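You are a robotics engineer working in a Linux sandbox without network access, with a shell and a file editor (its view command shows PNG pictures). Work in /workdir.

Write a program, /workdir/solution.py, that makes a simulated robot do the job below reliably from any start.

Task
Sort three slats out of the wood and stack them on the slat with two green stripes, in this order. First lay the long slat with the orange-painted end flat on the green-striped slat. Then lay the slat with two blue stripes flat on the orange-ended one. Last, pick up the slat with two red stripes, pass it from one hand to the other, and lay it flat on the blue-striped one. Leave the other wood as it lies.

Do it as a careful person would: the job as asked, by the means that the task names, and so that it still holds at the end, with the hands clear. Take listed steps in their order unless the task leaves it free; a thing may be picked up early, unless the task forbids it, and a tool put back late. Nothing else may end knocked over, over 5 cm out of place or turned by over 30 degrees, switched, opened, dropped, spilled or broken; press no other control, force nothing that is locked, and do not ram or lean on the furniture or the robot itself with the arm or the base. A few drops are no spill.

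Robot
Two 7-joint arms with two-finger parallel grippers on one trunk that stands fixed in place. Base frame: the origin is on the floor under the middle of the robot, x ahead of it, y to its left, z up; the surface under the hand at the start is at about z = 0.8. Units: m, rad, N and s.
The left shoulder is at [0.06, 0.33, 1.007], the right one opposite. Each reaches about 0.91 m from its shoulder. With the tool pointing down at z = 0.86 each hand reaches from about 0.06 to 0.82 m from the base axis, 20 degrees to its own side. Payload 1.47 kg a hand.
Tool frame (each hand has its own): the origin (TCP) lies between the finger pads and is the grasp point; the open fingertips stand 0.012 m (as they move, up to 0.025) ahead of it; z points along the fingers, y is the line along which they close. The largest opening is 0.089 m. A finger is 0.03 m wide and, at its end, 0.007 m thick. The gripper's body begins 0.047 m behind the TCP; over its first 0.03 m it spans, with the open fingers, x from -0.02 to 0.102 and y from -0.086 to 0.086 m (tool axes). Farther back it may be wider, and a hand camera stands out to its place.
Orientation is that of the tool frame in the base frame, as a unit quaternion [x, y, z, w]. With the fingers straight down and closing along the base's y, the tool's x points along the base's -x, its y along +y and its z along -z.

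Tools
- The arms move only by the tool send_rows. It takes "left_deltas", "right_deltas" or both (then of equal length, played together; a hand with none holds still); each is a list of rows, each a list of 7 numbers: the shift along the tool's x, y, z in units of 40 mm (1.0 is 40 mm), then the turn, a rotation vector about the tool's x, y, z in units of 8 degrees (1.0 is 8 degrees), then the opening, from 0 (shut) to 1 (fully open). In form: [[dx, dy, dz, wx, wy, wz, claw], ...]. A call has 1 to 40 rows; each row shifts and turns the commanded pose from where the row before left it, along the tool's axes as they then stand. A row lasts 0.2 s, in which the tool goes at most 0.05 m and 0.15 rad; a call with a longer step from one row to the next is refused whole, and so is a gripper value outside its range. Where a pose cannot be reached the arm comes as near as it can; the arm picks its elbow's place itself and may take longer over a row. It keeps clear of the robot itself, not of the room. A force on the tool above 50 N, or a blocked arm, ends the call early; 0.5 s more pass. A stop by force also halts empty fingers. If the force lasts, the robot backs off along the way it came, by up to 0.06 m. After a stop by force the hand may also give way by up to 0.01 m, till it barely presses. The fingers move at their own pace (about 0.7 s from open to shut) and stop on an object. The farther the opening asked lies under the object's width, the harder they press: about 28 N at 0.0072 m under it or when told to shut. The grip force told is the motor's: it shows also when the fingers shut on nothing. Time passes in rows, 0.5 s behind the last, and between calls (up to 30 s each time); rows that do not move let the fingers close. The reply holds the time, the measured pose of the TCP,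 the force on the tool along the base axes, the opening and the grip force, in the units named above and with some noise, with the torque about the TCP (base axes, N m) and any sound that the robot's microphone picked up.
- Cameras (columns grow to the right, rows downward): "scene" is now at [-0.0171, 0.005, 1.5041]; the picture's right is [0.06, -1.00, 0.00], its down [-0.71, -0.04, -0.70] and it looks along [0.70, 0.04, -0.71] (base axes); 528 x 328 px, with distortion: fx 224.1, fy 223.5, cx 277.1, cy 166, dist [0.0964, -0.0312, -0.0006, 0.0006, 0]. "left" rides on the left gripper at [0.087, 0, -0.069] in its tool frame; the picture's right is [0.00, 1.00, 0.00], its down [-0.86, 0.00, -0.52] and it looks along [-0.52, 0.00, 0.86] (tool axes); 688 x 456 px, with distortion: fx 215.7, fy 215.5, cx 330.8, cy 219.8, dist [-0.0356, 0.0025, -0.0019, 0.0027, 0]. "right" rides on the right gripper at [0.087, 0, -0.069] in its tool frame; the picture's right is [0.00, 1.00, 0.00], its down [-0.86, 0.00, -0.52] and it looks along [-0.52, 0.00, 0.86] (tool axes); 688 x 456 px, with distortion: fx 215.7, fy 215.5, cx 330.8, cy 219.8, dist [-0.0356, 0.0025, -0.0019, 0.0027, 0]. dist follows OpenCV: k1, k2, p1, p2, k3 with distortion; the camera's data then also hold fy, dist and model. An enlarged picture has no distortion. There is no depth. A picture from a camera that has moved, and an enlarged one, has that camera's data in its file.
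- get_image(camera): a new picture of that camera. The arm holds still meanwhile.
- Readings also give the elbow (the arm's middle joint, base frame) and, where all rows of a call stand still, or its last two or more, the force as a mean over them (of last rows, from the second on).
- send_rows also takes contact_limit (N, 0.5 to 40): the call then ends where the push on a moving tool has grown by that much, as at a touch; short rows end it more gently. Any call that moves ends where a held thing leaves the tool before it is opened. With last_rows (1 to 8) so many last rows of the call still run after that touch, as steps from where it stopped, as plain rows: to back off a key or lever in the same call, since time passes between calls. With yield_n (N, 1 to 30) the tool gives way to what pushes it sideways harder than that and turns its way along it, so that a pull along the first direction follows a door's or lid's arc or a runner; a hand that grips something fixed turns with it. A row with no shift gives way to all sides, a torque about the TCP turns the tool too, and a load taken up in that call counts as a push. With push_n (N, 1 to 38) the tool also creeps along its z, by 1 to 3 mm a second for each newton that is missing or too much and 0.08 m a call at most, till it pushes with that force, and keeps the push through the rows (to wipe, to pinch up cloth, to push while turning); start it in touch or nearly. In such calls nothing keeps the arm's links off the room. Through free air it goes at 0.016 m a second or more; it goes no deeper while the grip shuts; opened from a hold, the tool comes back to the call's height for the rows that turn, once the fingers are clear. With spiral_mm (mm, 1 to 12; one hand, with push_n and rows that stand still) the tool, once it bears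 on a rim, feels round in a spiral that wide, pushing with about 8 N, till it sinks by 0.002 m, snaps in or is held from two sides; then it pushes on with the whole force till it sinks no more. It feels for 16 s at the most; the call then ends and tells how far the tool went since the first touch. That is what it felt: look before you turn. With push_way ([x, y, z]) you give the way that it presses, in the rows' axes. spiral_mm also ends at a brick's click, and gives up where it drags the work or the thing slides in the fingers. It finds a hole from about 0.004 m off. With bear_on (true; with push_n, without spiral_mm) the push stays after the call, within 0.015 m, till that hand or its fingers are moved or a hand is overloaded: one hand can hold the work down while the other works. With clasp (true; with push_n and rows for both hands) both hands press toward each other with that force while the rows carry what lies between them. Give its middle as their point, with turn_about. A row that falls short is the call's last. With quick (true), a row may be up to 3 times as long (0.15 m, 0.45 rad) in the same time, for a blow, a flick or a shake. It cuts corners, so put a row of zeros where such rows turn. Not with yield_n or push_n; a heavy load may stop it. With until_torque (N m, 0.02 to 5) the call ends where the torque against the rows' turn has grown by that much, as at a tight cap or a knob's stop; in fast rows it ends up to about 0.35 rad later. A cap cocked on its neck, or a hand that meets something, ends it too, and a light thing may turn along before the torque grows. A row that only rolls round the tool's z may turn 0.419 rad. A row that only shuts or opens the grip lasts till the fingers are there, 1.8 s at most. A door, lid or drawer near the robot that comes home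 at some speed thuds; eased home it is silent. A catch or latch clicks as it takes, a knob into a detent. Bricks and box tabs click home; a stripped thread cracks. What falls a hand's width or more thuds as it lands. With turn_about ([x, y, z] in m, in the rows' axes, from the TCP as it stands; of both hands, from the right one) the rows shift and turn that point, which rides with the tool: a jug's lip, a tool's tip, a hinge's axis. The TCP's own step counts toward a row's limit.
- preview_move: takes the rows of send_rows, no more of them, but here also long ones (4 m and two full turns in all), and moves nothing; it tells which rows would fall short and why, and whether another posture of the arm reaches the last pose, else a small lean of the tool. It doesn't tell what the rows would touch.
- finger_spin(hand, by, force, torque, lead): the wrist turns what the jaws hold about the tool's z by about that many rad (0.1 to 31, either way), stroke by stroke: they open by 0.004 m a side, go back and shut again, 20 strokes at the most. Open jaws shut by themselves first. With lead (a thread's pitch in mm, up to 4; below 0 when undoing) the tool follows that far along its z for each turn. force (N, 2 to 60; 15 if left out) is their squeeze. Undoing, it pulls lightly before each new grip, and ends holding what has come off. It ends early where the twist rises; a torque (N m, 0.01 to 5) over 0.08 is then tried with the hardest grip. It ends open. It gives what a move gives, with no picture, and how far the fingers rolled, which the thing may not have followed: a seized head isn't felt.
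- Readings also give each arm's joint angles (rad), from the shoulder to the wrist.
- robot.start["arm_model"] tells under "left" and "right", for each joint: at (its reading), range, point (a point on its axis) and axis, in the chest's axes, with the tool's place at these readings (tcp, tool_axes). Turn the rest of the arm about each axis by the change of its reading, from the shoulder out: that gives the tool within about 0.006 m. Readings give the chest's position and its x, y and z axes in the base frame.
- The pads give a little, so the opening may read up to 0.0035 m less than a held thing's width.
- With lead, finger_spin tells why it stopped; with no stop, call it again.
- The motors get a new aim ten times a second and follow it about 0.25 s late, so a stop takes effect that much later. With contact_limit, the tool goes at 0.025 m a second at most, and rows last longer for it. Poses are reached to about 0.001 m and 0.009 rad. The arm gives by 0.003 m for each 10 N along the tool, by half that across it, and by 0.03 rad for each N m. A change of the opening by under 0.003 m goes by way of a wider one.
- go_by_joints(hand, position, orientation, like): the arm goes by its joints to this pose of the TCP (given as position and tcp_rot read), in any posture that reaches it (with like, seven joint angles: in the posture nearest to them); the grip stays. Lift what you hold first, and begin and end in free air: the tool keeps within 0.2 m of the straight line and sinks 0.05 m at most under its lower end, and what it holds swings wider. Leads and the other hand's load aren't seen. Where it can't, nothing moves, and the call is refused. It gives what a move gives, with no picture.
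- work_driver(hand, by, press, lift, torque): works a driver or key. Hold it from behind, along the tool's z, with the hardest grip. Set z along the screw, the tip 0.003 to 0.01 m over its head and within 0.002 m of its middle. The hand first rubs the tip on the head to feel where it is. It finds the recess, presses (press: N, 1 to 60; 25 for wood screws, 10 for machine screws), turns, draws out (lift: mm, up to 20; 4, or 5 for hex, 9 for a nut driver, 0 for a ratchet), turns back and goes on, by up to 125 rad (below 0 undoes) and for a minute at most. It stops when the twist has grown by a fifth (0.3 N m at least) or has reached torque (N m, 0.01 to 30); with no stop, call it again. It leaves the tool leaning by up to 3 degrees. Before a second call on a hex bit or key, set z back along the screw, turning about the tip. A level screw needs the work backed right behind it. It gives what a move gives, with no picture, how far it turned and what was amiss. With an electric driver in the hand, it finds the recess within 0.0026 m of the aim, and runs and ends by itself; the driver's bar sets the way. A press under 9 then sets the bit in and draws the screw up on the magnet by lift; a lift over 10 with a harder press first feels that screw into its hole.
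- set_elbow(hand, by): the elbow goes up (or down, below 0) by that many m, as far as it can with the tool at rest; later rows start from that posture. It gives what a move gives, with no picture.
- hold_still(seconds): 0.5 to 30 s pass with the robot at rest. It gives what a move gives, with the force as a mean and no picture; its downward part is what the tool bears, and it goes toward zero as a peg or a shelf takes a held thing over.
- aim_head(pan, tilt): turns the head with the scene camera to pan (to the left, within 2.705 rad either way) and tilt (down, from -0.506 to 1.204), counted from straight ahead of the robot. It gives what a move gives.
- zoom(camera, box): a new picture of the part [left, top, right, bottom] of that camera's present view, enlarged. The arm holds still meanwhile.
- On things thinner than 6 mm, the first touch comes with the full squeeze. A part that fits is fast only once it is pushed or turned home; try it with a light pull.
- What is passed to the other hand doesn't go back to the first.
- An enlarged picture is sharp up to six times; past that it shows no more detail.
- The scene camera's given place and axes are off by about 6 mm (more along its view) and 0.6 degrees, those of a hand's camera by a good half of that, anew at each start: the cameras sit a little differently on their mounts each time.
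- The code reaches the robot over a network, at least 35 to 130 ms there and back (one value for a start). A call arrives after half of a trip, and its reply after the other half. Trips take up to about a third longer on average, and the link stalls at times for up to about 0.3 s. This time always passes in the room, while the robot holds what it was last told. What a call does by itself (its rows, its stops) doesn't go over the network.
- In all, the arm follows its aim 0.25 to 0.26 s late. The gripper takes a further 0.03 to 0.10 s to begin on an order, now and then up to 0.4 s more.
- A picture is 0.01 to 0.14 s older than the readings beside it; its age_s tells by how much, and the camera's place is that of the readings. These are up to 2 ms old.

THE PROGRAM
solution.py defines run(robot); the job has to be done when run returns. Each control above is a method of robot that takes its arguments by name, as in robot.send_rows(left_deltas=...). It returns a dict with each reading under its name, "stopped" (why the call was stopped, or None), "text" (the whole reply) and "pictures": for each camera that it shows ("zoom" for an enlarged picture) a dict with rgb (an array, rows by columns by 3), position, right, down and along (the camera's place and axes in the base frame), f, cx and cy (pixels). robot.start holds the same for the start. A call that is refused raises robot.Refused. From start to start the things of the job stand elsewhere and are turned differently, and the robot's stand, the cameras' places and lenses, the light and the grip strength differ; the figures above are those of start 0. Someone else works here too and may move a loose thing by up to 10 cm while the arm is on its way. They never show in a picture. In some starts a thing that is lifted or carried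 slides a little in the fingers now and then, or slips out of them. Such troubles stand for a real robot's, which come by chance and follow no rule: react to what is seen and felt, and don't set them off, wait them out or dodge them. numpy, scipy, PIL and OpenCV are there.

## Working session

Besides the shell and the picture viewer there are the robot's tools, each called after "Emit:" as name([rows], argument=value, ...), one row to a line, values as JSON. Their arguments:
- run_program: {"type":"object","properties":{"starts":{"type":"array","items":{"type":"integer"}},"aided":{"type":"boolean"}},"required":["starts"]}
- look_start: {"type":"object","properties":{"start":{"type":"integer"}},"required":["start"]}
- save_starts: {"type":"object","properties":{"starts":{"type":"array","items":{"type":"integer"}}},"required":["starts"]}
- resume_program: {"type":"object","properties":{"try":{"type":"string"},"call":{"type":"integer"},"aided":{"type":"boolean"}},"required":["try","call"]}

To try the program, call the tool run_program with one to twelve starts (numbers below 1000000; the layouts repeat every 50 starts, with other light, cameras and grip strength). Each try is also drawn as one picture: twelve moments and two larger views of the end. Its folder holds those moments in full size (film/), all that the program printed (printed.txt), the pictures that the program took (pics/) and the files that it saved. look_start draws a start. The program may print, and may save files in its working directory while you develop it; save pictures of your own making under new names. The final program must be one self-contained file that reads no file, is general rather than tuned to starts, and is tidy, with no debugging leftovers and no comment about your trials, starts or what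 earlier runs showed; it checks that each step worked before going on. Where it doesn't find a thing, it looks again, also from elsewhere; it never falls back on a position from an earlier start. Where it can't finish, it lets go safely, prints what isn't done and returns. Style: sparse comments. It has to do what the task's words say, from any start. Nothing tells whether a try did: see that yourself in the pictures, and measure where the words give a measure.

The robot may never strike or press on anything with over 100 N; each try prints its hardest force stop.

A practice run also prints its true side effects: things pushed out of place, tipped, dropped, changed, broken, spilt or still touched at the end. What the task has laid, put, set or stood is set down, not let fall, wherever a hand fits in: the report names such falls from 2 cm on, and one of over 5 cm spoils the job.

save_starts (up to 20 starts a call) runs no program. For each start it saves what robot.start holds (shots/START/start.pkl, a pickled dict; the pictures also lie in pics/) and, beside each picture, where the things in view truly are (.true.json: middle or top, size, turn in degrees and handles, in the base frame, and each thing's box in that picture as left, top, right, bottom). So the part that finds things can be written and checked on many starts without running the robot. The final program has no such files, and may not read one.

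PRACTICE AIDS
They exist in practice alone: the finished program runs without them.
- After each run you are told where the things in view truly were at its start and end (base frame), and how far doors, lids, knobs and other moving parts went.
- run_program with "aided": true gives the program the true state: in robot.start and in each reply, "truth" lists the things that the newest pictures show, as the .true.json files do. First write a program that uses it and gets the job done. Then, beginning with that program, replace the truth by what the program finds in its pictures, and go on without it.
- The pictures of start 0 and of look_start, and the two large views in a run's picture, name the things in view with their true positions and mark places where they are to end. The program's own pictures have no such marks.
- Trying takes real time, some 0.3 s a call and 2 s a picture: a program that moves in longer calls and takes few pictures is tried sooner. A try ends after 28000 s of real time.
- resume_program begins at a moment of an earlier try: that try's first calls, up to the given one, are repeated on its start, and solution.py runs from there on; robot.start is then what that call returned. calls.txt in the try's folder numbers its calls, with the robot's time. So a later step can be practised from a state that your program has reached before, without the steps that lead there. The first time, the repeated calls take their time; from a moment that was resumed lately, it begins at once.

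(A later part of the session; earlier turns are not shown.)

```bash
cd /workdir; sed 's/stopped in row/STOP/; s/: the force on the tool changed.*tool got//' runs/004_start2/printed.txt | cut -c1-210 | head -150; ls runs/004_start2
```

```text
    T orange [0.757, 0.343, 0.853] 25.0 2 [0.845, 0.862]
    T green [0.463, -0.135, 0.807] 81.0 0 [0.8, 0.815]
    T blue [0.764, -0.432, 0.807] -67.0 0 [0.8, 0.815]
    T red [0.822, -0.391, 0.807] -67.0 0 [0.8, 0.815]
[ 0.4249 -0.1838  1.06  ] right 0.8 [0.4247, -0.1836, 1.0598] None F [0.4, -0.7, 0.1] M [0.01, -0.02, 0.01] op 0.0889 0.1 q [1.442, -0.487, -0.843, 2.058, -0.361, 1.433, -2.428] []
[ 0.3  -0.6   1.08] right 10.6 [0.3005, -0.6002, 1.0812] None F [0.1, -0.3, 0.5] M [0.02, 0.01, 0.0] op 0.0889 0.1 q [-0.316, -0.442, -0.415, 2.1, -0.169, 1.449, 1.735] []
[0.3411 0.6153 1.06  ] left 11.5 [0.342, 0.6152, 1.0588] None F [0.0, 0.0, 0.0] M [-0.02, 0.0, 0.0] op 0.0891 0.1 q [-0.73, -0.267, -0.052, 2.054, -0.014, 1.354, 2.363] []
[0.3  0.6  1.08] left 13.3 [0.2989, 0.5991, 1.081] None F [0.4, 0.3, -0.7] M [0.01, -0.01, -0.02] op 0.0891 0.1 q [-0.644, -0.41, -0.159, 2.11, -0.065, 1.435, 1.63] []
[ 0.4334 -0.1303  0.9845] right 18.8 [0.4364, -0.1278, 0.9832] None F [0.8, -0.2, -0.2] M [-0.01, 0.02, -0.02] op 0.0889 0.0 q [0.45, -0.145, 0.042, 2.15, 0.005, 1.145, 0.646] []
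[ 0.4364 -0.1278  1.06  ] right 20.0 [0.4351, -0.1294, 1.0624] None F [0.0, 0.3, 0.1] M [-0.02, 0.01, 0.02] op 0.0889 0.1 q [0.442, -0.178, 0.044, 1.958, 0.009, 1.367, 0.644] []
[ 0.3  -0.6   1.08] right 24.2 [0.2978, -0.604, 1.0772] None F [0.5, 0.2, 0.2] M [0.0, 0.02, -0.02] op 0.0889 0.1 q [-0.304, -0.436, -0.438, 2.101, -0.178, 1.447, 1.735] []
[0.7443 0.3702 1.0305] left 31.1 [0.7461, 0.3717, 1.0328] None F [0.9, -0.2, -0.6] M [-0.02, 0.0, -0.02] op 0.0891 0.1 q [-0.148, 0.517, 0.119, 1.253, -0.049, 1.07, -1.171] []
[0.757  0.343  0.9805] left 35.1 [0.7529, 0.3457, 0.9831] None F [-1.0, 0.9, -0.2] M [0.01, -0.02, -0.01] op 0.0891 0.1 q [0.0, 1.025, -0.093, 0.442, 0.077, 1.648, 0.274] []
[0.757  0.343  0.9105] left 36.3 [0.754, 0.3433, 0.9107] None F [-0.1, -0.9, -0.7] M [0.0, 0.0, -0.04] op 0.0891 0.1 q [0.03, 0.948, -0.113, 0.785, 0.089, 1.415, 0.389] []
grip left 37.7 [0.7542, 0.3435, 0.9111] None F [0.0, 0.0, 0.1] M [0.0, 0.0, 0.01] op 0.0 19.9 q [0.03, 0.946, -0.113, 0.787, 0.089, 1.414, 0.389] []
[0.757  0.343  0.8928] left 38.6 [0.7581, 0.3428, 0.891] None F [-0.9, -0.4, -0.6] M [-0.04, 0.0, 0.03] op 0.0 20.5 q [0.026, 0.977, -0.106, 0.789, 0.096, 1.382, 0.387] []
[0.757  0.343  0.8768] left 40.5 [0.7601, 0.3418, 0.8852] STOP 7 (left hand) F [-0.1, 0.5, 0.0] M [0.01, 0.04, 0.01] op 0.0 19.8 q [0.026, 0.99, -0.106, 0.784, 0.096, 1.374, 0.389] []
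TOUCH 0.8609413601349979 0.8604999999999999 [-0.1, 0.5, 0.0]
[0.757  0.343  0.9005] left 41.4 [0.7558, 0.3424, 0.8996] None F [0.8, 0.0, -0.1] M [0.0, 0.03, 0.02] op 0.0 20.6 q [0.031, 0.946, -0.11, 0.82, 0.087, 1.374, 0.382] []
grip left 42.8 [0.7563, 0.3421, 0.9005] None F [0.6, 0.4, 0.2] M [-0.02, 0.0, 0.0] op 0.0886 0.1 q [0.033, 0.946, -0.11, 0.82, 0.087, 1.374, 0.382] []
[0.757  0.343  0.8703] left 44.7 [0.7568, 0.3448, 0.8714] None F [-0.2, -0.4, 0.9] M [0.01, -0.03, 0.02] op 0.0886 0.1 q [0.028, 0.963, -0.106, 0.871, 0.093, 1.312, 0.379] []
grip left 46.4 [0.7568, 0.3447, 0.8714] None F [-1.5, 0.4, 3.0] M [-0.13, 0.17, -0.05] op 0.0556 25.0 q [0.028, 0.963, -0.106, 0.871, 0.093, 1.312, 0.377] []
    T orange [0.757, 0.344, 0.853] 25.0 1 [0.845, 0.862]
[0.757  0.343  0.9505] left 48.1 [0.757, 0.3427, 0.9479] None F [0.7, 0.4, -3.2] M [0.0, -0.01, 0.02] op 0.0556 24.9 q [0.003, 1.084, -0.098, 0.431, 0.089, 1.628, 0.396] []
    T orange [0.757, 0.343, 0.93] 25.0 1 [0.921, 0.938]
time_s: 49.8
left_position: [0.7568, 0.3428, 0.9487]
left_tcp_rot: [0.976, 0.216, 0.0, 0.001]
left_ft_force: [0.0, -0.4, -1.5]
left_mean force: [-0.08, -0.07, -2.38]
left_moment: [0.02, 0.0, 0.02]
left_opening: 0.0556
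left_grip_force: 25.2
left_joint angles: [0.003, 1.082, -0.098, 0.431, 0.089, 1.63, 0.396]
left_elbow: [0.3434, 0.335, 1.0975]
right_position: [0.2978, -0.6037, 1.077]
right_tcp_rot: [-0.356, 0.935, 0.0
[ 0.463  -0.135   0.9479] left 54.2 [0.4659, -0.1355, 0.9466] None F [-0.5, -0.2, -3.5] M [-0.01, 0.07, 0.0] op 0.0556 24.8 q [0.892, 0.529, -0.049, 1.381, 0.021, 1.234, 2.253] []
    T orange [0.466, -0.136, 0.928] 81.0 1 [0.919, 0.938]
    T orange [0.466, -0.135, 0.928] 81.0 1 [0.919, 0.938]
    T orange [0.466, -0.136, 0.928] 81.0 1 [0.919, 0.937]
[ 0.463  -0.135   0.8513] left 55.9 [0.4627, -0.1351, 0.8507] None F [0.3, 0.1, -1.9] M [0.01, -0.02, 0.02] op 0.0556 24.7 q [0.894, 0.604, -0.045, 1.541, 0.028, 0.997, 2.26] []
    T orange [0.463, -0.135, 0.832] 81.0 1 [0.823, 0.842]
[ 0.463  -0.135   0.8313] left 58.0 [0.4612, -0.1361, 0.8415] STOP 8 (left hand) F [0.4, 0.7, -2.7] M [-0.13, 0.0, -0.01] op 0.0556 24.8 q [0.895, 0.614, -0.044, 1.552, 0.031, 0.976, 2.26] []
    T orange [0.461, -0.136, 0.823] 81.0 1 [0.815, 0.831]
grip left 59.1 [0.4618, -0.1353, 0.8413] None F [0.1, 0.3, 0.3] M [-0.01, 0.03, 0.03] op 0.0889 0.0 q [0.894, 0.614, -0.045, 1.553, 0.031, 0.974, 2.258] []
    T orange [0.461, -0.136, 0.822] 81.0 0 [0.815, 0.83]
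[ 0.463  -0.135   0.9593] left 60.3 [0.4653, -0.1364, 0.9577] None F [0.5, 0.1, -1.0] M [-0.02, -0.02, -0.04] op 0.0889 0.0 q [0.892, 0.525, -0.051, 1.353, 0.026, 1.265, 2.26] []
[ 0.4314 -0.1313  0.9995] left 63.5 [0.4304, -0.1293, 1.0016] None F [0.9, -0.2, 0.3] M [0.0, 0.02, -0.02] op 0.0889 0.1 q [0.737, 0.412, 0.201, 1.407, -0.077, 1.335, 0.777] []
[ 0.4304 -0.1293  1.06  ] left 64.5 [0.4287, -0.1288, 1.0601] None F [0.1, -0.4, 0.5] M [0.01, 0.0, 0.01] op 0.0889 0.0 q [0.747, 0.419, 0.204, 1.229, -0.079, 1.503, 0.778] []
[0.3  0.6  1.08] left 69.2 [0.3001, 0.6008, 1.0777] None F [-0.1, -0.6, 0.1] M [-0.01, 0.03, 0.01] op 0.0889 0.1 q [-0.162, -0.475, -0.529, 2.105, -0.234, 1.457, 1.798] []
[ 0.7364 -0.4437  0.9845] right 74.4 [0.7375, -0.4413, 0.9853] None F [0.3, 0.5, -0.8] M [-0.03, -0.07, -0.03] op 0.0889 0.0 q [0.009, 0.483, -0.222, 1.477, 0.154, 0.831, -0.651] []
[ 0.7617 -0.433   0.8663] right 76.0 [0.7633, -0.4336, 0.8675] None F [-0.1, 0.2, -0.5] M [0.04, 0.0, 0.02] op 0.0889 0.1 q [-0.072, 0.829, -0.169, 1.171, 0.281, 0.995, -0.719] []
[ 0.7617 -0.433   0.8383] right 76.9 [0.7611, -0.4354, 0.8368] None F [-0.2, -0.4, 0.1] M [-0.01, -0.01, 0.0] op 0.0889 0.0 q [-0.075, 0.852, -0.162, 1.222, 0.293, 0.918, -0.73] []
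[ 0.7617 -0.433   0.8183] right 78.6 [0.7604, -0.4342, 0.8299] STOP 6 (right hand) F [0.1, 0.4, 1.0] M [0.0, -0.06, 0.01] op 0.0889 0.7 q [-0.073, 0.855, -0.159, 1.234, 0.295, 0.901, -0.731] []
press right 80.0 [0.7614, -0.4344, 0.8298] None F [-2.6, 0.8, 9.2] M [0.07, 0.13, 0.04] op 0.0894 0.4 q [-0.075, 0.86, -0.157, 1.229, 0.295, 0.901, -0.733] []
    T blue [0.766, -0.432, 0.807] -67.0 0 [0.8, 0.815]
[ 0.7141 -0.4545  0.8298] right 81.9 [0.7161, -0.4535, 0.8298] None F [3.2, 1.3, 6.5] M [0.09, 0.07, -0.04] op 0.0894 0.8 q [-0.099, 0.7, -0.152, 1.504, 0.311, 0.785, -0.808] []
    T blue [0.721, -0.451, 0.807] -66.0 0 [0.8, 0.815]
time_s: 81.9
left_position: [0.3005, 0.6, 1.0779]
left_tcp_rot: [0.356, 0.935, 0.0, 0.001]
left_ft_force: [0.3, -0.6, 0.4]
left_moment: [-0.02, -0.02, 0.01]
left_opening: 0.0889
left_grip_force: 0.1
left_joint angles: [-0.162, -0.475, -0.527, 2.105, -0.232, 1.459, 1.799]
left_elbow: [-0.038, 0.3412,
[ 0.7161 -0.4535  0.8798] right 82.9 [0.7133, -0.4562, 0.8699] None F [0.4, 0.7, -1.2] M [0.02, 0.0, 0.02] op 0.0887 0.1 q [-0.098, 0.642, -0.166, 1.477, 0.284, 0.878, -0.785] []
[ 0.6936 -0.4632  0.9845] right 84.2 [0.6913, -0.464, 0.9876] None F [0.1, -0.8, 0.6] M [0.0, 0.02, 0.02] op 0.0887 0.1 q [-0.03, 0.443, -0.232, 1.464, 0.127, 1.038, -0.7] []
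[ 0.721  -0.451   0.9345] right 87.4 [0.722, -0.4487, 0.9343] None F [-1.4, -0.4, 0.2] M [0.0, 0.02, 0.03] op 0.0887 0.0 q [0.04, 0.836, -0.424, 0.962, 0.312, 1.401, 0.84] []
[ 0.721  -0.451   0.8645] right 88.6 [0.7197, -0.4515, 0.8622] None F [-0.6, -0.3, 0.3] M [0.03, 0.05, -0.04] op 0.0887 0.2 q [0.063, 0.853, -0.41, 1.148, 0.328, 1.203, 0.813] []
grip right 90.1 [0.7201, -0.4516, 0.8627] None F [-0.2, -0.1, -1.5] M [0.0, -0.02, 0.0] op 0.0001 19.1 q [0.061, 0.855, -0.41, 1.143, 0.328, 1.206, 0.815] []
[ 0.721  -0.451   0.8468] right 90.8 [0.7222, -0.4507, 0.8486] None F [-0.1, 0.7, 0.8] M [-0.01, -0.02, 0.03] op 0.0001 19.2 q [0.059, 0.876, -0.405, 1.147, 0.333, 1.18, 0.815] []
[ 0.721  -0.451   0.8308] right 92.9 [0.7228, -0.4505, 0.839] STOP 8 (right hand) F [-0.6, 1.1, 0.1] M [0.01, 0.03, -0.06] op 0.0001 20.0 q [0.08, 0.892, -0.436, 1.157, 0.368, 1.164, 0.798] []
TOUCH 0.8147413601349979 0.8145 [-0.6, 1.1, 0.1]
[ 0.721  -0.451   0.8545] right 93.6 [0.721, -0.4512, 0.8546] None F [0.2, -1.0, -0.4] M [0.02, -0.03, 0.02] op 0.0001 19.2 q [0.077, 0.878, -0.44, 1.133, 0.358, 1.21, 0.803] []
grip right 95.0 [0.7212, -0.4512, 0.855] None F [-1.2, 0.2, -0.1] M [-0.01, -0.02, 0.0] op 0.0886 0.1 q [0.077, 0.878, -0.44, 1.131, 0.358, 1.21, 0.803] []
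[ 0.721  -0.451   0.8239] right 97.0 [0.7213, -0.4519, 0.825] None F [-0.1, 1.1, -0.2] M [-0.02, 0.01, -0.01] op 0.0886 0.0 q [0.077, 0.904, -0.428, 1.176, 0.37, 1.133, 0.792] []
grip right 98.6 [0.7212, -0.4522, 0.825] None F [-0.1, -0.7, -0.7] M [0.01, 0.02, 0.0] op 0.0567 24.8 q [0.077, 0.904, -0.428, 1.176, 0.368, 1.134, 0.792] []
    T blue [0.721, -0.451, 0.808] -66.0 0 [0.8, 0.815]
[ 0.721  -0.451   0.9045] right 100.4 [0.7206, -0.4487, 0.9038] None F [0.3, 0.5, -1.9] M [-0.01, -0.02, 0.0] op 0.0567 25.0 q [0.068, 0.831, -0.442, 1.07, 0.333, 1.306, 0.824] []
    T blue [0.72, -0.448, 0.886] -66.0 0 [0.879, 0.894]
time_s: 102.0
left_position: [0.3006, 0.5998, 1.078]
left_tcp_rot: [0.357, 0.934, 0.0, 0.001]
left_ft_force: [0.6, -0.5, 0.0]
left_mean force: [-0.16, -0.03, -0.07]
left_moment: [0.0, -0.03, -0.01]
left_opening: 0.0889
left_grip_force: 0.1
left_joint angles: [-0.164, -0.475, -0.527, 2.105, -0.232, 1.459, 1.799]
left_elbow: [-0.038, 0.3412, 1.2883]
right_position: [0.7206, -0.4487, 0.9035]
right_tcp_rot: [0.838, -0.54
[ 0.461  -0.136   0.9139] right 105.4 [0.4587, -0.1355, 0.9129] None F [0.3, -0.1, -2.2] M [0.03, 0.04, 0.0] op 0.0567 25.0 q [0.838, -0.023, -0.38, 2.229, -0.019, 0.934, 2.201] []
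    T blue [0.459, -0.135, 0.895] -99.0 0 [0.887, 0.904]
[ 0.461  -0.136   0.8659] right 106.8 [0.4624, -0.1385, 0.8645] None F [0.2, 0.8, -1.8] M [0.01, 0.01, 0.01] op 0.0567 24.9 q [0.82, 0.068, -0.379, 2.283, 0.035, 0.796, 2.145] []
    T blue [0.462, -0.138, 0.847] -99.0 0 [0.84, 0.855]
[ 0.461  -0.136   0.8459] right 109.0 [0.4625, -0.1362, 0.8549] STOP 8 (right hand) F [-0.1, -0.2, -0.8] M [0.0, -0.01, -0.02] op 0.0567 25.0 q [0.819, 0.093, -0.372, 2.288, 0.049, 0.77, 2.14] []
    T blue [0.463, -0.135, 0.838] -99.0 0 [0.83, 0.845]
grip right 110.1 [0.4627, -0.1362, 0.855] None F [0.3, 0.7, -0.1] M [0.02, 0.0, -0.01] op 0.0888 0.0 q [0.817, 0.093, -0.372, 2.288, 0.049, 0.768, 2.14] []
    T blue [0.463, -0.135, 0.837] -99.0 0 [0.83, 0.845]
[ 0.461  -0.136   0.9739] right 111.4 [0.4643, -0.136, 0.9747] None F [1.1, 0.1, -0.5] M [-0.01, 0.0, 0.02] op 0.0888 0.1 q [0.806, -0.08, -0.349, 2.103, -0.03, 1.112, 2.199] []
[ 0.4334 -0.1303  1.0145] right 114.8 [0.4289, -0.1303, 1.0155] None F [-0.2, 0.4, 0.5] M [-0.01, 0.05, 0.01] op 0.0888 0.2 q [0.942, -0.209, -0.408, 2.103, -0.087, 1.236, 0.723] []
[ 0.7944 -0.4027  0.9845] right 118.6 [0.7937, -0.4003, 0.9839] None F [-1.3, -0.3, -1.3] M [0.01, -0.01, -0.01] op 0.0888 0.0 q [0.265, 0.597, -0.469, 1.464, 0.445, 0.583, -0.752] []
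[ 0.8175 -0.3929  0.8655] right 120.8 [0.818, -0.3946, 0.8639] None F [-0.3, -0.3, 0.4] M [-0.03, 0.01, -0.03] op 0.0888 0.1 q [0.03, 0.92, -0.272, 1.114, 0.572, 0.826, -0.833] []
[ 0.8175 -0.3929  0.8375] right 122.4 [0.8174, -0.3928, 0.8379] None F [0.4, -0.1, 0.1] M [0.01, 0.01, -0.03] op 0.0888 0.1 q [0.023, 0.946, -0.25, 1.138, 0.59, 0.771, -0.857] []
[ 0.8175 -0.3929  0.8175] right 124.2 [0.8178, -0.3949, 0.8323] STOP 6 (right hand) F [0.0, 0.4, 0.2] M [-0.01, 0.02, 0.01] op 0.0888 0.0 q [0.019, 0.955, -0.244, 1.141, 0.593, 0.757, -0.864] []
press right 125.5 [0.8181, -0.3951, 0.8321] None F [-1.1, -0.1, 6.6] M [0.0, 0.12, -0.02] op 0.089 0.1 q [0.017, 0.958, -0.244, 1.136, 0.59, 0.759, -0.862] []
[ 0.722  -0.4359  0.8321] right 128.9 [0.7244, -0.4341, 0.8321] None F [2.4, 1.6, 7.5] M [-0.01, 0.01, -0.02] op 0.089 0.5 q [-0.03, 0.642, -0.197, 1.665, 0.668, 0.572, -1.093] []
    T red [0.729, -0.43, 0.807] -66.0 0 [0.8, 0.815]
time_s: 128.9
left_position: [0.3005, 0.6, 1.0779]
left_tcp_rot: [0.357, 0.934, 0.0, 0.001]
left_ft_force: [-0.3, -0.4, 0.7]
left_moment: [-0.01, 0.02, -0.02]
left_opening: 0.0889
left_grip_force: 0.0
left_joint angles: [-0.164, -0.475, -0.525, 2.105, -0.232, 1.459, 1.798]
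left_elbow: [-0.0374, 0.33
[ 0.7244 -0.4341  0.8821] right 129.8 [0.7217, -0.4349, 0.8737] None F [0.7, 0.7, 0.4] M [-0.01, 0.0, 0.04] op 0.089 0.1 q [-0.012, 0.571, -0.234, 1.656, 0.606, 0.656, -1.026] []
[ 0.7016 -0.4422  0.9845] right 131.8 [0.6999, -0.4427, 0.9846] None F [-0.1, -0.6, -0.3] M [0.0, -0.01, -0.02] op 0.089 0.0 q [0.138, 0.468, -0.407, 1.47, 0.227, 1.019, -0.724] []
[ 0.7534 -0.4848  0.9345] right 135.1 [0.7493, -0.4817, 0.9376] None F [0.5, -0.6, -0.3] M [-0.01, 0.0, 0.01] op 0.089 0.1 q [-0.126, 1.14, -0.468, 0.396, 0.426, 1.623, 0.733] []
[ 0.7534 -0.4848  0.8645] right 136.1 [0.7549, -0.4831, 0.8669] None F [-0.5, 0.1, -0.8] M [0.03, 0.02, 0.01] op 0.089 0.0 q [-0.077, 1.119, -0.421, 0.646, 0.38, 1.421, 0.824] []
grip right 137.5 [0.755, -0.4833, 0.8665] None F [-0.4, -0.4, -0.5] M [-0.02, 0.0, 0.01] op 0.0 16.5 q [-0.075, 1.117, -0.422, 0.651, 0.38, 1.417, 0.822] []
[ 0.7534 -0.4848  0.8468] right 138.4 [0.7518, -0.4838, 0.8468] None F [-0.4, -0.6, -0.1] M [0.03, -0.01, 0.02] op 0.0 16.4 q [-0.065, 1.11, -0.417, 0.719, 0.386, 1.37, 0.808] []
[ 0.7534 -0.4848  0.8308] right 140.3 [0.7527, -0.4865, 0.8394] STOP 7 (right hand) F [-1.3, -1.1, 1.2] M [-0.02, -0.01, 0.01] op 0.0 19.0 q [-0.068, 1.121, -0.415, 0.724, 0.384, 1.353, 0.805] []
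    T red [0.73, -0.43, 0.807] -66.0 0 [0.8, 0.815]
TOUCH 0.8151413601349979 0.8145 [-1.3, -1.1, 1.2]
[ 0.7534 -0.4848  0.8545] right 141.2 [0.752, -0.4844, 0.8552] None F [0.9, 0.7, -0.1] M [0.0, 0.01, 0.02] op 0.0 15.8 q [-0.063, 1.103, -0.421, 0.71, 0.375, 1.381, 0.815] []
grip right 142.6 [0.7521, -0.4844, 0.8554] None F [-0.3, 0.8, 0.4] M [-0.01, 0.04, -0.01] op 0.089 0.0 q [-0.063, 1.103, -0.421, 0.71, 0.375, 1.381, 0.815] []
[ 0.7534 -0.4848  0.8201] right 144.8 [0.7544, -0.486, 0.8188] None F [-0.6, 0.6, -0.4] M [0.02, 0.0, 0.0] op 0.089 0.1 q [-0.061, 1.141, -0.41, 0.745, 0.38, 1.309, 0.808] []
grip right 146.2 [0.7542, -0.4858, 0.8191] None F [-1.2, -0.2, -0.1] M [0.1, -0.04, 0.03] op 0.0726 24.3 q [-0.061, 1.141, -0.41, 0.744, 0.379, 1.311, 0.806] []
    T red [0.729, -0.43, 0.808] -66.0 0 [0.8, 0.815]
[ 0.7534 -0.4848  0.9045] right 148.2 [0.7525, -0.485, 0.9025] None F [0.3, 0.3, -2.7] M [-0.14, -0.11, 0.03] op 0.0726 24.7 q [-0.143, 1.182, -0.38, 0.405, 0.351, 1.578, 0.86] []
    T red [0.727, -0.429, 0.891] -66.0 0 [0.883, 0.899]
time_s: 149.8
left_position: [0.3006, 0.5998, 1.078]
left_tcp_rot: [0.357, 0.934, 0.0, 0.001]
left_ft_force: [0.1, -0.1, 0.1]
left_mean force: [0.05, -0.18, -0.02]
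left_moment: [0.0, -0.03, 0.01]
left_opening: 0.0889
left_grip_force: 0.2
left_joint angles: [-0.164, -0.475, -0.525, 2.105, -0.23, 1.457, 1.798]
left_elbow: [-0.0346, 0.3415, 1.2865]
right_position: [0.7528, -0.4849, 0.9028]
right_tcp_rot: [0.839, -0.544,
[ 0.5  -0.1   0.94] right 153.7 [0.5006, -0.0992, 0.9417] None F [0.1, -0.3, -2.8] M [-0.11, -0.05, -0.01] op 0.0726 24.8 q [0.929, 0.127, -0.468, 1.979, 0.072, 1.049, 1.998] []
01_scene.pkl
02_z_left.pkl
03_z_right.pkl
04_z_front.pkl
05_look_green.pkl
06_look_orange.pkl
07_above_orange.pkl
08_pre_orange.pkl
09_held_orange.pkl
10_over_orange.pkl
11_overz_orange.pkl
12_laid_orange.pkl
13_look_orange.pkl
14_z_front.pkl
15_look_blue.pkl
16_predrag_blue.pkl
17_look_blue.pkl
18_above_blue.pkl
19_pre_blue.pkl
20_held_blue.pkl
21_over_blue.pkl
22_overz_blue.pkl
23_laid_blue.pkl
24_look_blue.pkl
25_look_red.pkl
26_predrag_red.pkl
27_look_red.pkl
28_above_red.pkl
29_pre_red.pkl
30_held_red.pkl
31_z_hand.pkl
32_hand1.pkl
33_hand2.pkl
34_z_both.pkl
35_over_red.pkl
36_overz_red.pkl
37_laid_red.pkl
38_look_red.pkl
39_z_front.pkl
calls.txt
film
film.png
pics
printed.txt
solution.py
```

View /workdir/runs/004_start2/film.png

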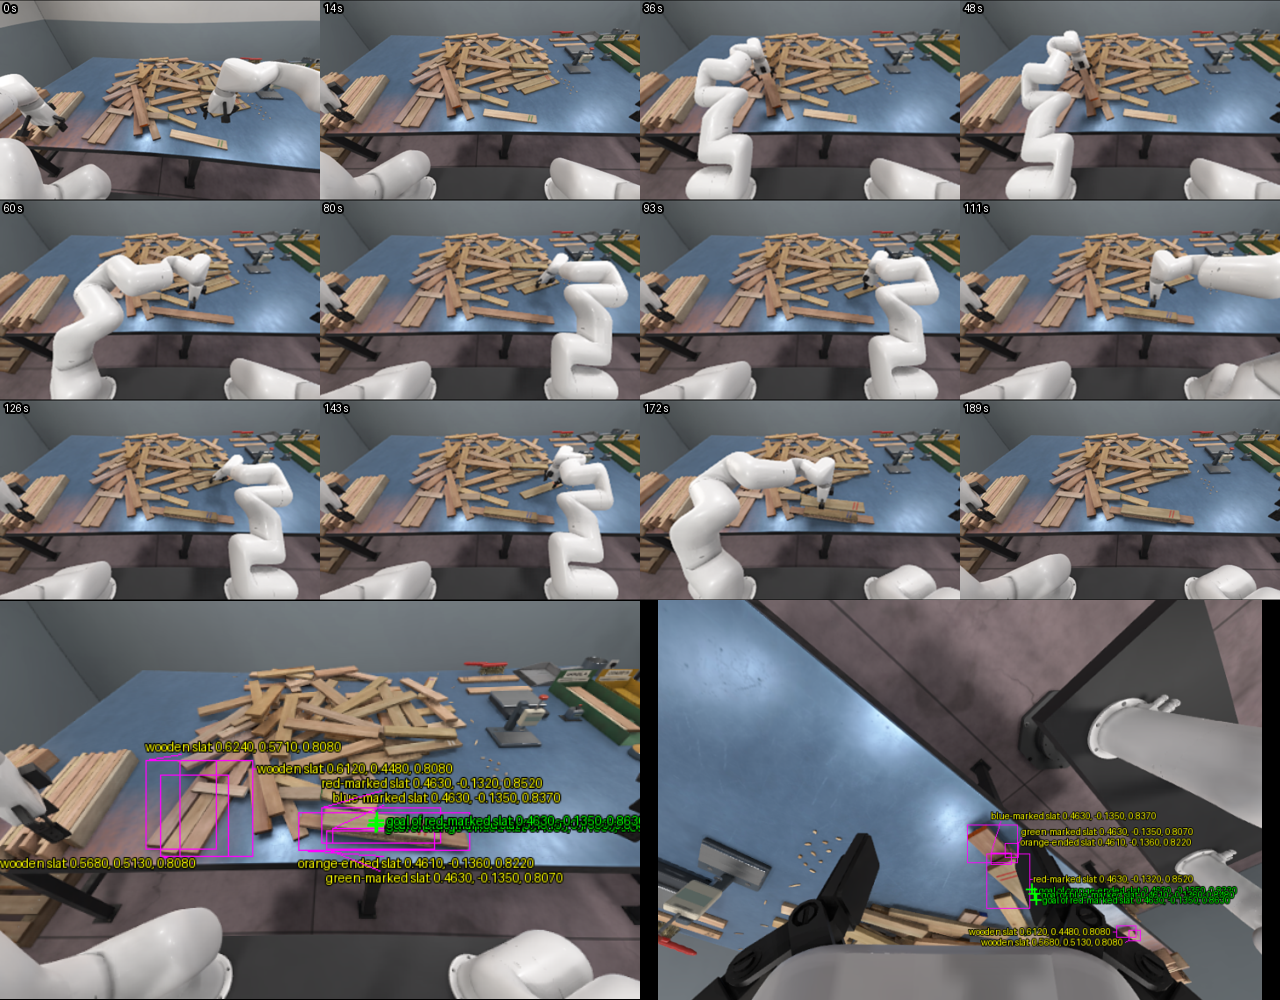

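```bash
cd /workdir; cat > pm.py <<'E'
import cv2,sys,numpy as np,pickle
out,cols,w,*fs=sys.argv[1:]; cols=int(cols); w=int(w)
ims=[cv2.resize(np.ascontiguousarray(pickle.load(open(f,'rb'))['pic']['rgb'][:,:,::-1]),(w,w*2//3),interpolation=cv2.INTER_AREA) for f in fs]
for i,f in zip(ims,fs): cv2.putText(i,f[-28:],(5,15),0,0.45,(0,255,255),1)
while len(ims)%cols: ims.append(ims[0]*0)
cv2.imwrite(out,np.vstack([np.hstack(ims[i:i+cols]) for i in range(0,len(ims),cols)]))
E
cd runs/004_start2; python3 ../../pm.py ../../m.png 4 480 0[5-9]*.pkl 1[0-9]*.pkl 20*.pkl;  python3 ../../pm.py ../../m2.png 4 480 2[2-6]*.pkl 2[89]*.pkl 3*.pkl; sed -n 150,170p printed.txt | cut -c1-400
```

```text
[ 0.5  -0.1   0.94] right 153.7 [0.5006, -0.0992, 0.9417] None F [0.1, -0.3, -2.8] M [-0.11, -0.05, -0.01] op 0.0726 24.8 q [0.929, 0.127, -0.468, 1.979, 0.072, 1.049, 1.998] []
    T red [0.5, -0.038, 0.931] -90.0 0 [0.921, 0.94]
[0.5  0.12 1.04] left 157.8 [0.4984, 0.1226, 1.0393] None F [0.1, -0.1, 0.1] M [-0.03, -0.04, -0.03] op 0.0889 0.1 q [0.302, 0.019, 0.143, 1.812, -0.005, 1.311, 2.018] []
    T red [0.501, -0.038, 0.931] -90.0 0 [0.921, 0.94]
[0.5   0.02  0.985] left 159.2 [0.5006, 0.0164, 0.9852] None F [-0.1, 0.0, -0.7] M [-0.02, 0.01, 0.02] op 0.0889 0.1 q [0.419, 0.236, 0.225, 1.7, -0.056, 1.216, 2.225] []
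left hand would fall short: row 6, 7, 8, 9 (row 6: the arm would meet the other arm; short by 0.004 m and 0.0 rad; no clear posture reaches the last pose from here; it does with the tool turned by [-0.192, -0.192, 0.0] rad about the base axes)
[0.5  0.02 0.94] left 162.5 [0.5014, 0.0202, 0.9387] None F [0.2, 0.0, 1.1] M [0.02, 0.04, -0.02] op 0.0889 0.2 q [0.415, 0.262, 0.218, 1.801, -0.063, 1.089, 2.225] []
grip left 164.0 [0.5012, 0.0201, 0.9388] None F [0.1, -1.0, -0.2] M [0.09, 0.58, -0.07] op 0.0727 24.7 q [0.417, 0.262, 0.218, 1.799, -0.063, 1.091, 2.225] []
    T red [0.501, -0.038, 0.93] -90.0 0 [0.922, 0.939]
grip right 165.0 [0.5013, -0.0992, 0.9418] None F [-0.3, -0.3, 0.7] M [-0.02, -0.01, 0.01] op 0.0888 0.1 q [0.929, 0.127, -0.468, 1.979, 0.068, 1.047, 2.004] []
[ 0.5  -0.14  1.02] right 166.1 [0.498, -0.1415, 1.0191] None F [0.3, 0.1, -0.4] M [-0.01, 0.02, 0.03] op 0.0888 0.1 q [0.892, -0.009, -0.483, 1.901, -0.002, 1.244, 1.979] []
[ 0.498  -0.1415  1.06  ] right 167.1 [0.4977, -0.1421, 1.0618] None F [-0.5, -0.1, -0.2] M [0.01, 0.0, -0.01] op 0.0888 0.1 q [0.883, -0.016, -0.475, 1.785, -0.005, 1.367, 1.983] []
[ 0.3  -0.6   1.08] right 171.0 [0.3044, -0.6, 1.0811] None F [-0.4, 1.0, -0.5] M [0.0, 0.0, 0.03] op 0.0888 0.1 q [0.407, -0.719, -0.85, 2.059, -0.52, 1.606, 2.091] []
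[ 0.4724 -0.0757  0.9388] left 172.4 [0.4728, -0.0765, 0.9405] None F [0.0, 0.5, -1.9] M [0.13, -0.01, 0.0] op 0.0727 24.6 q [0.548, 0.393, 0.278, 1.621, -0.12, 1.134, 2.272] []
    T red [0.464, -0.134, 0.932] -99.0 1 [0.924, 0.94]
[ 0.4724 -0.0757  0.8771] left 174.0 [0.4723, -0.0759, 0.8778] None F [0.1, 0.4, -3.1] M [0.12, 0.01, 0.0] op 0.0727 24.7 q [0.555, 0.457, 0.26, 1.71, -0.136, 0.988, 2.283] []
    T red [0.464, -0.133, 0.869] -99.0 0 [0.861, 0.877]
[ 0.4724 -0.0757  0.8571] left 176.9 [0.4719, -0.0747, 0.8609] stopped in row 11 (left hand): the force on the tool changed by as much as was asked; the commanded pose now lies on the row's line, as far along as the tool got F [0.2, -0.9, -2.6] M [0.03, -0.03, 0.0] op 0.0727 24.1 q [0.557, 0.48, 0.255, 1.724, -0.136, 0.958, 2.281] []
    T red [0.463, -0.132, 0.853] -99.0 0 [0.845, 0.86]
grip left 177.9 [0.4731, -0.075, 0.8609] None F [-0.5, 0.0, 0.4] M [0.03, 0.0, -0.04] op 0.089 0.1 q [0.557, 0.483, 0.255, 1.721, -0.136, 0.958, 2.279] []
    T red [0.463, -0.132, 0.852] -99.0 0 [0.845, 0.86]
```

View /workdir/m.png

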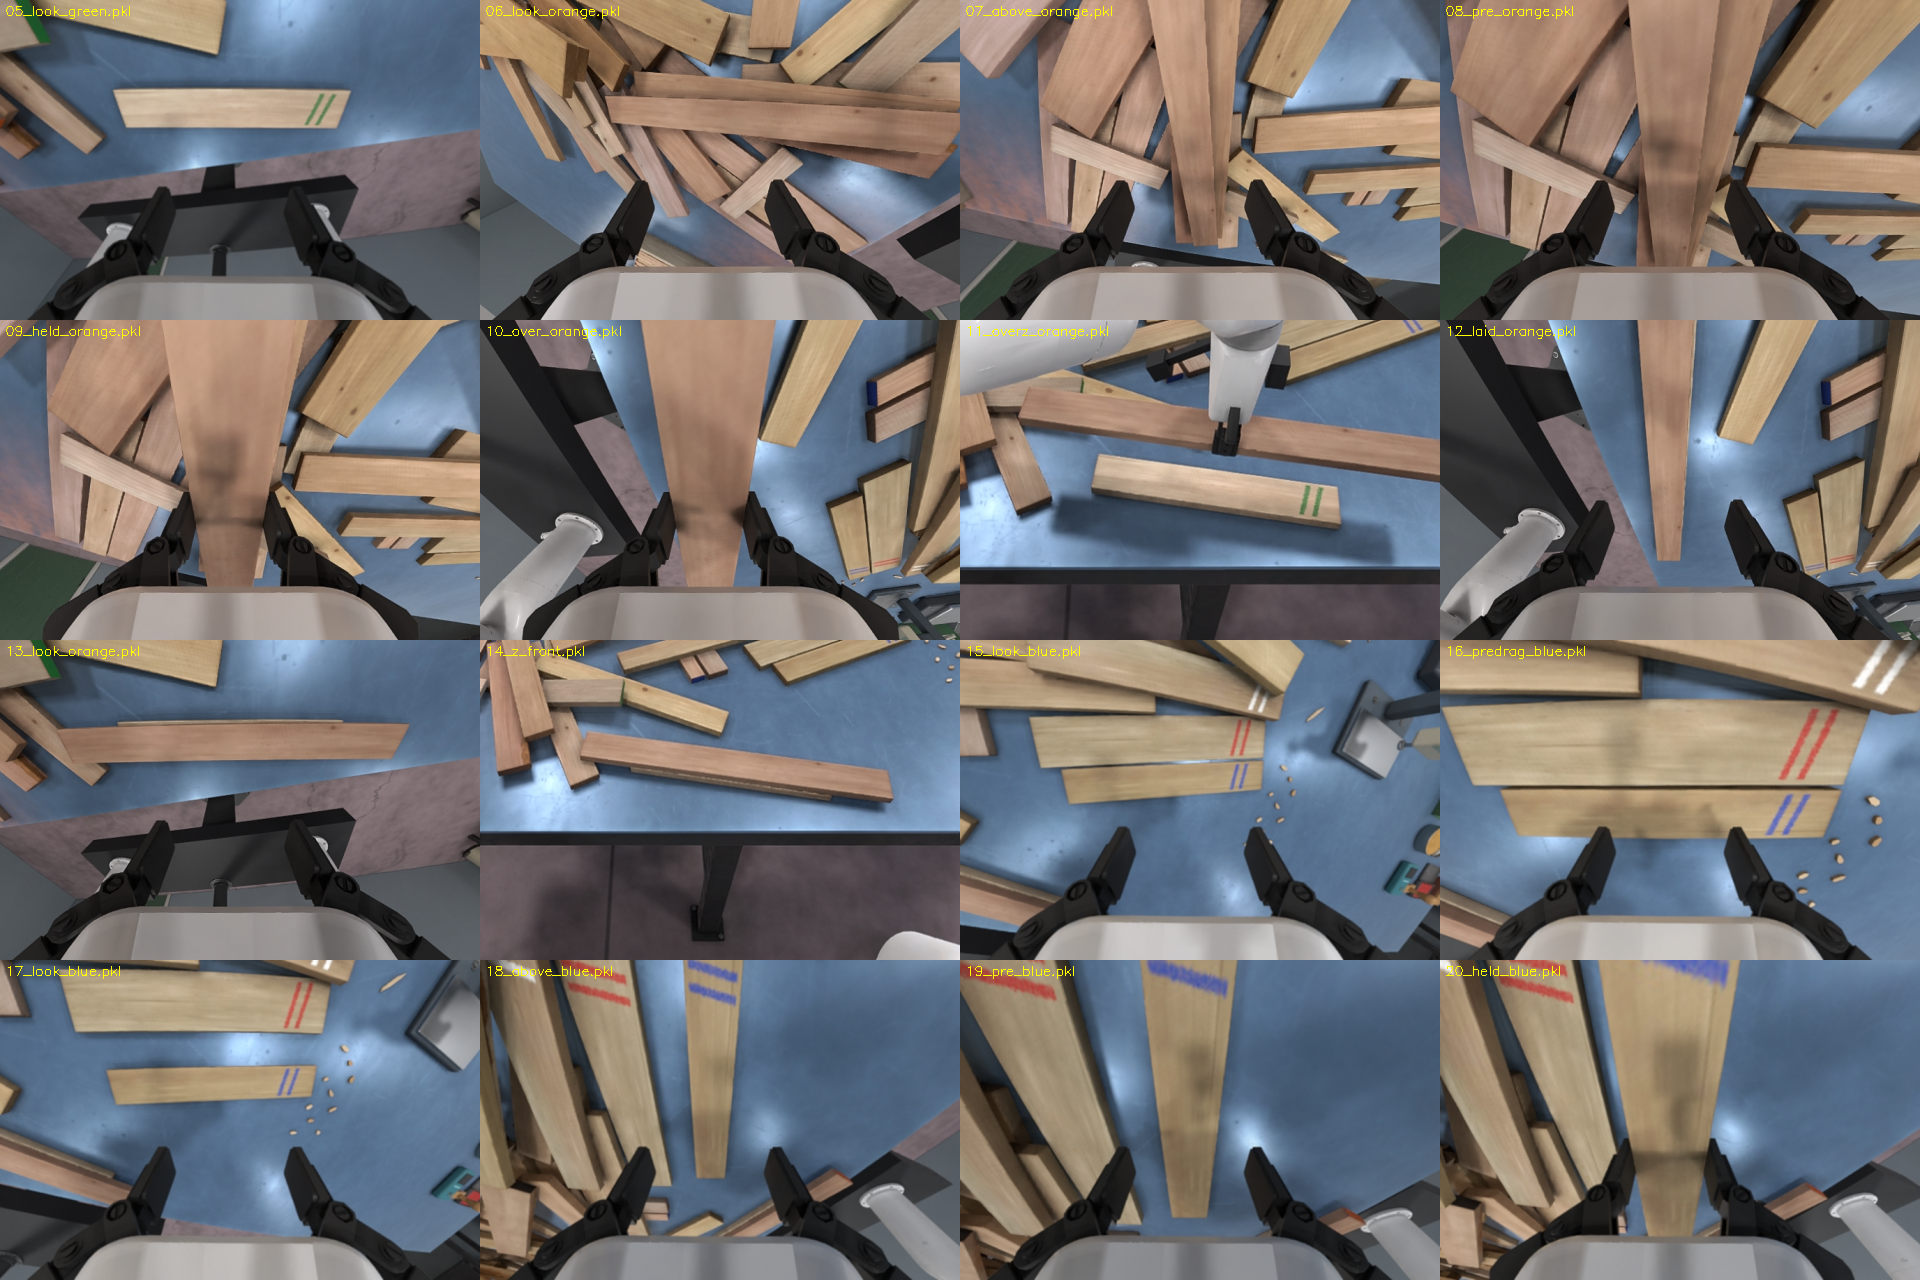

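View /workdir/m2.png

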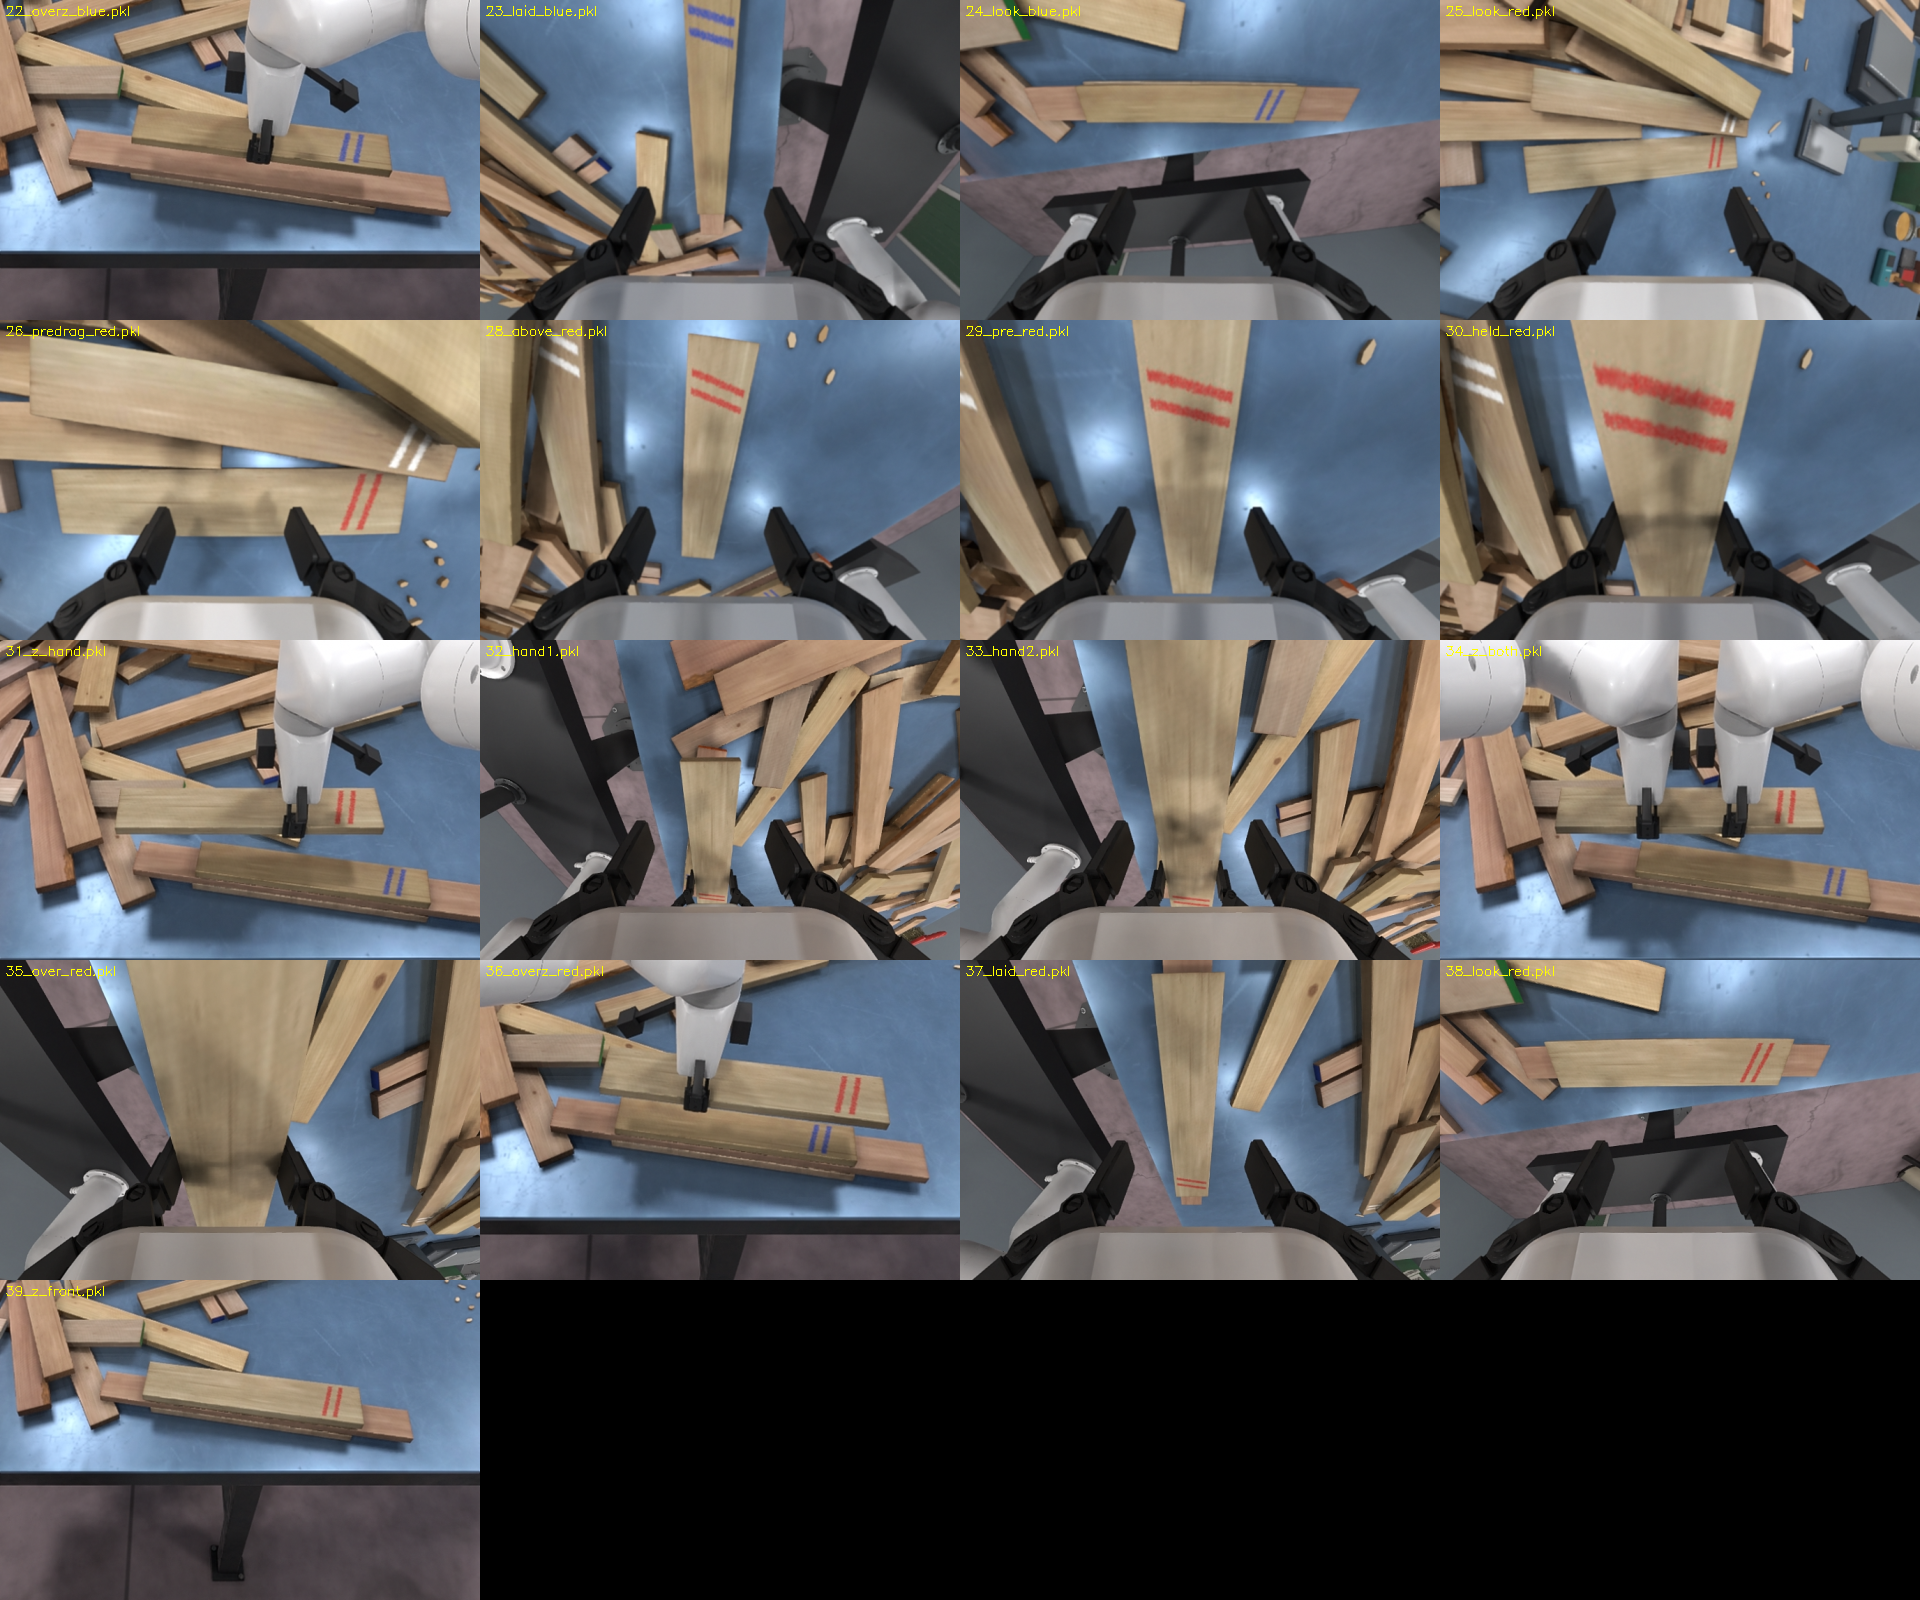

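```bash
cd /workdir; cat >> proto.py <<'E'
_p=print
def print(*a):
    with open('log.txt','a') as f: _p(*a,file=f)
E
cp proto.py solution.py
```

```text
(no output)
```

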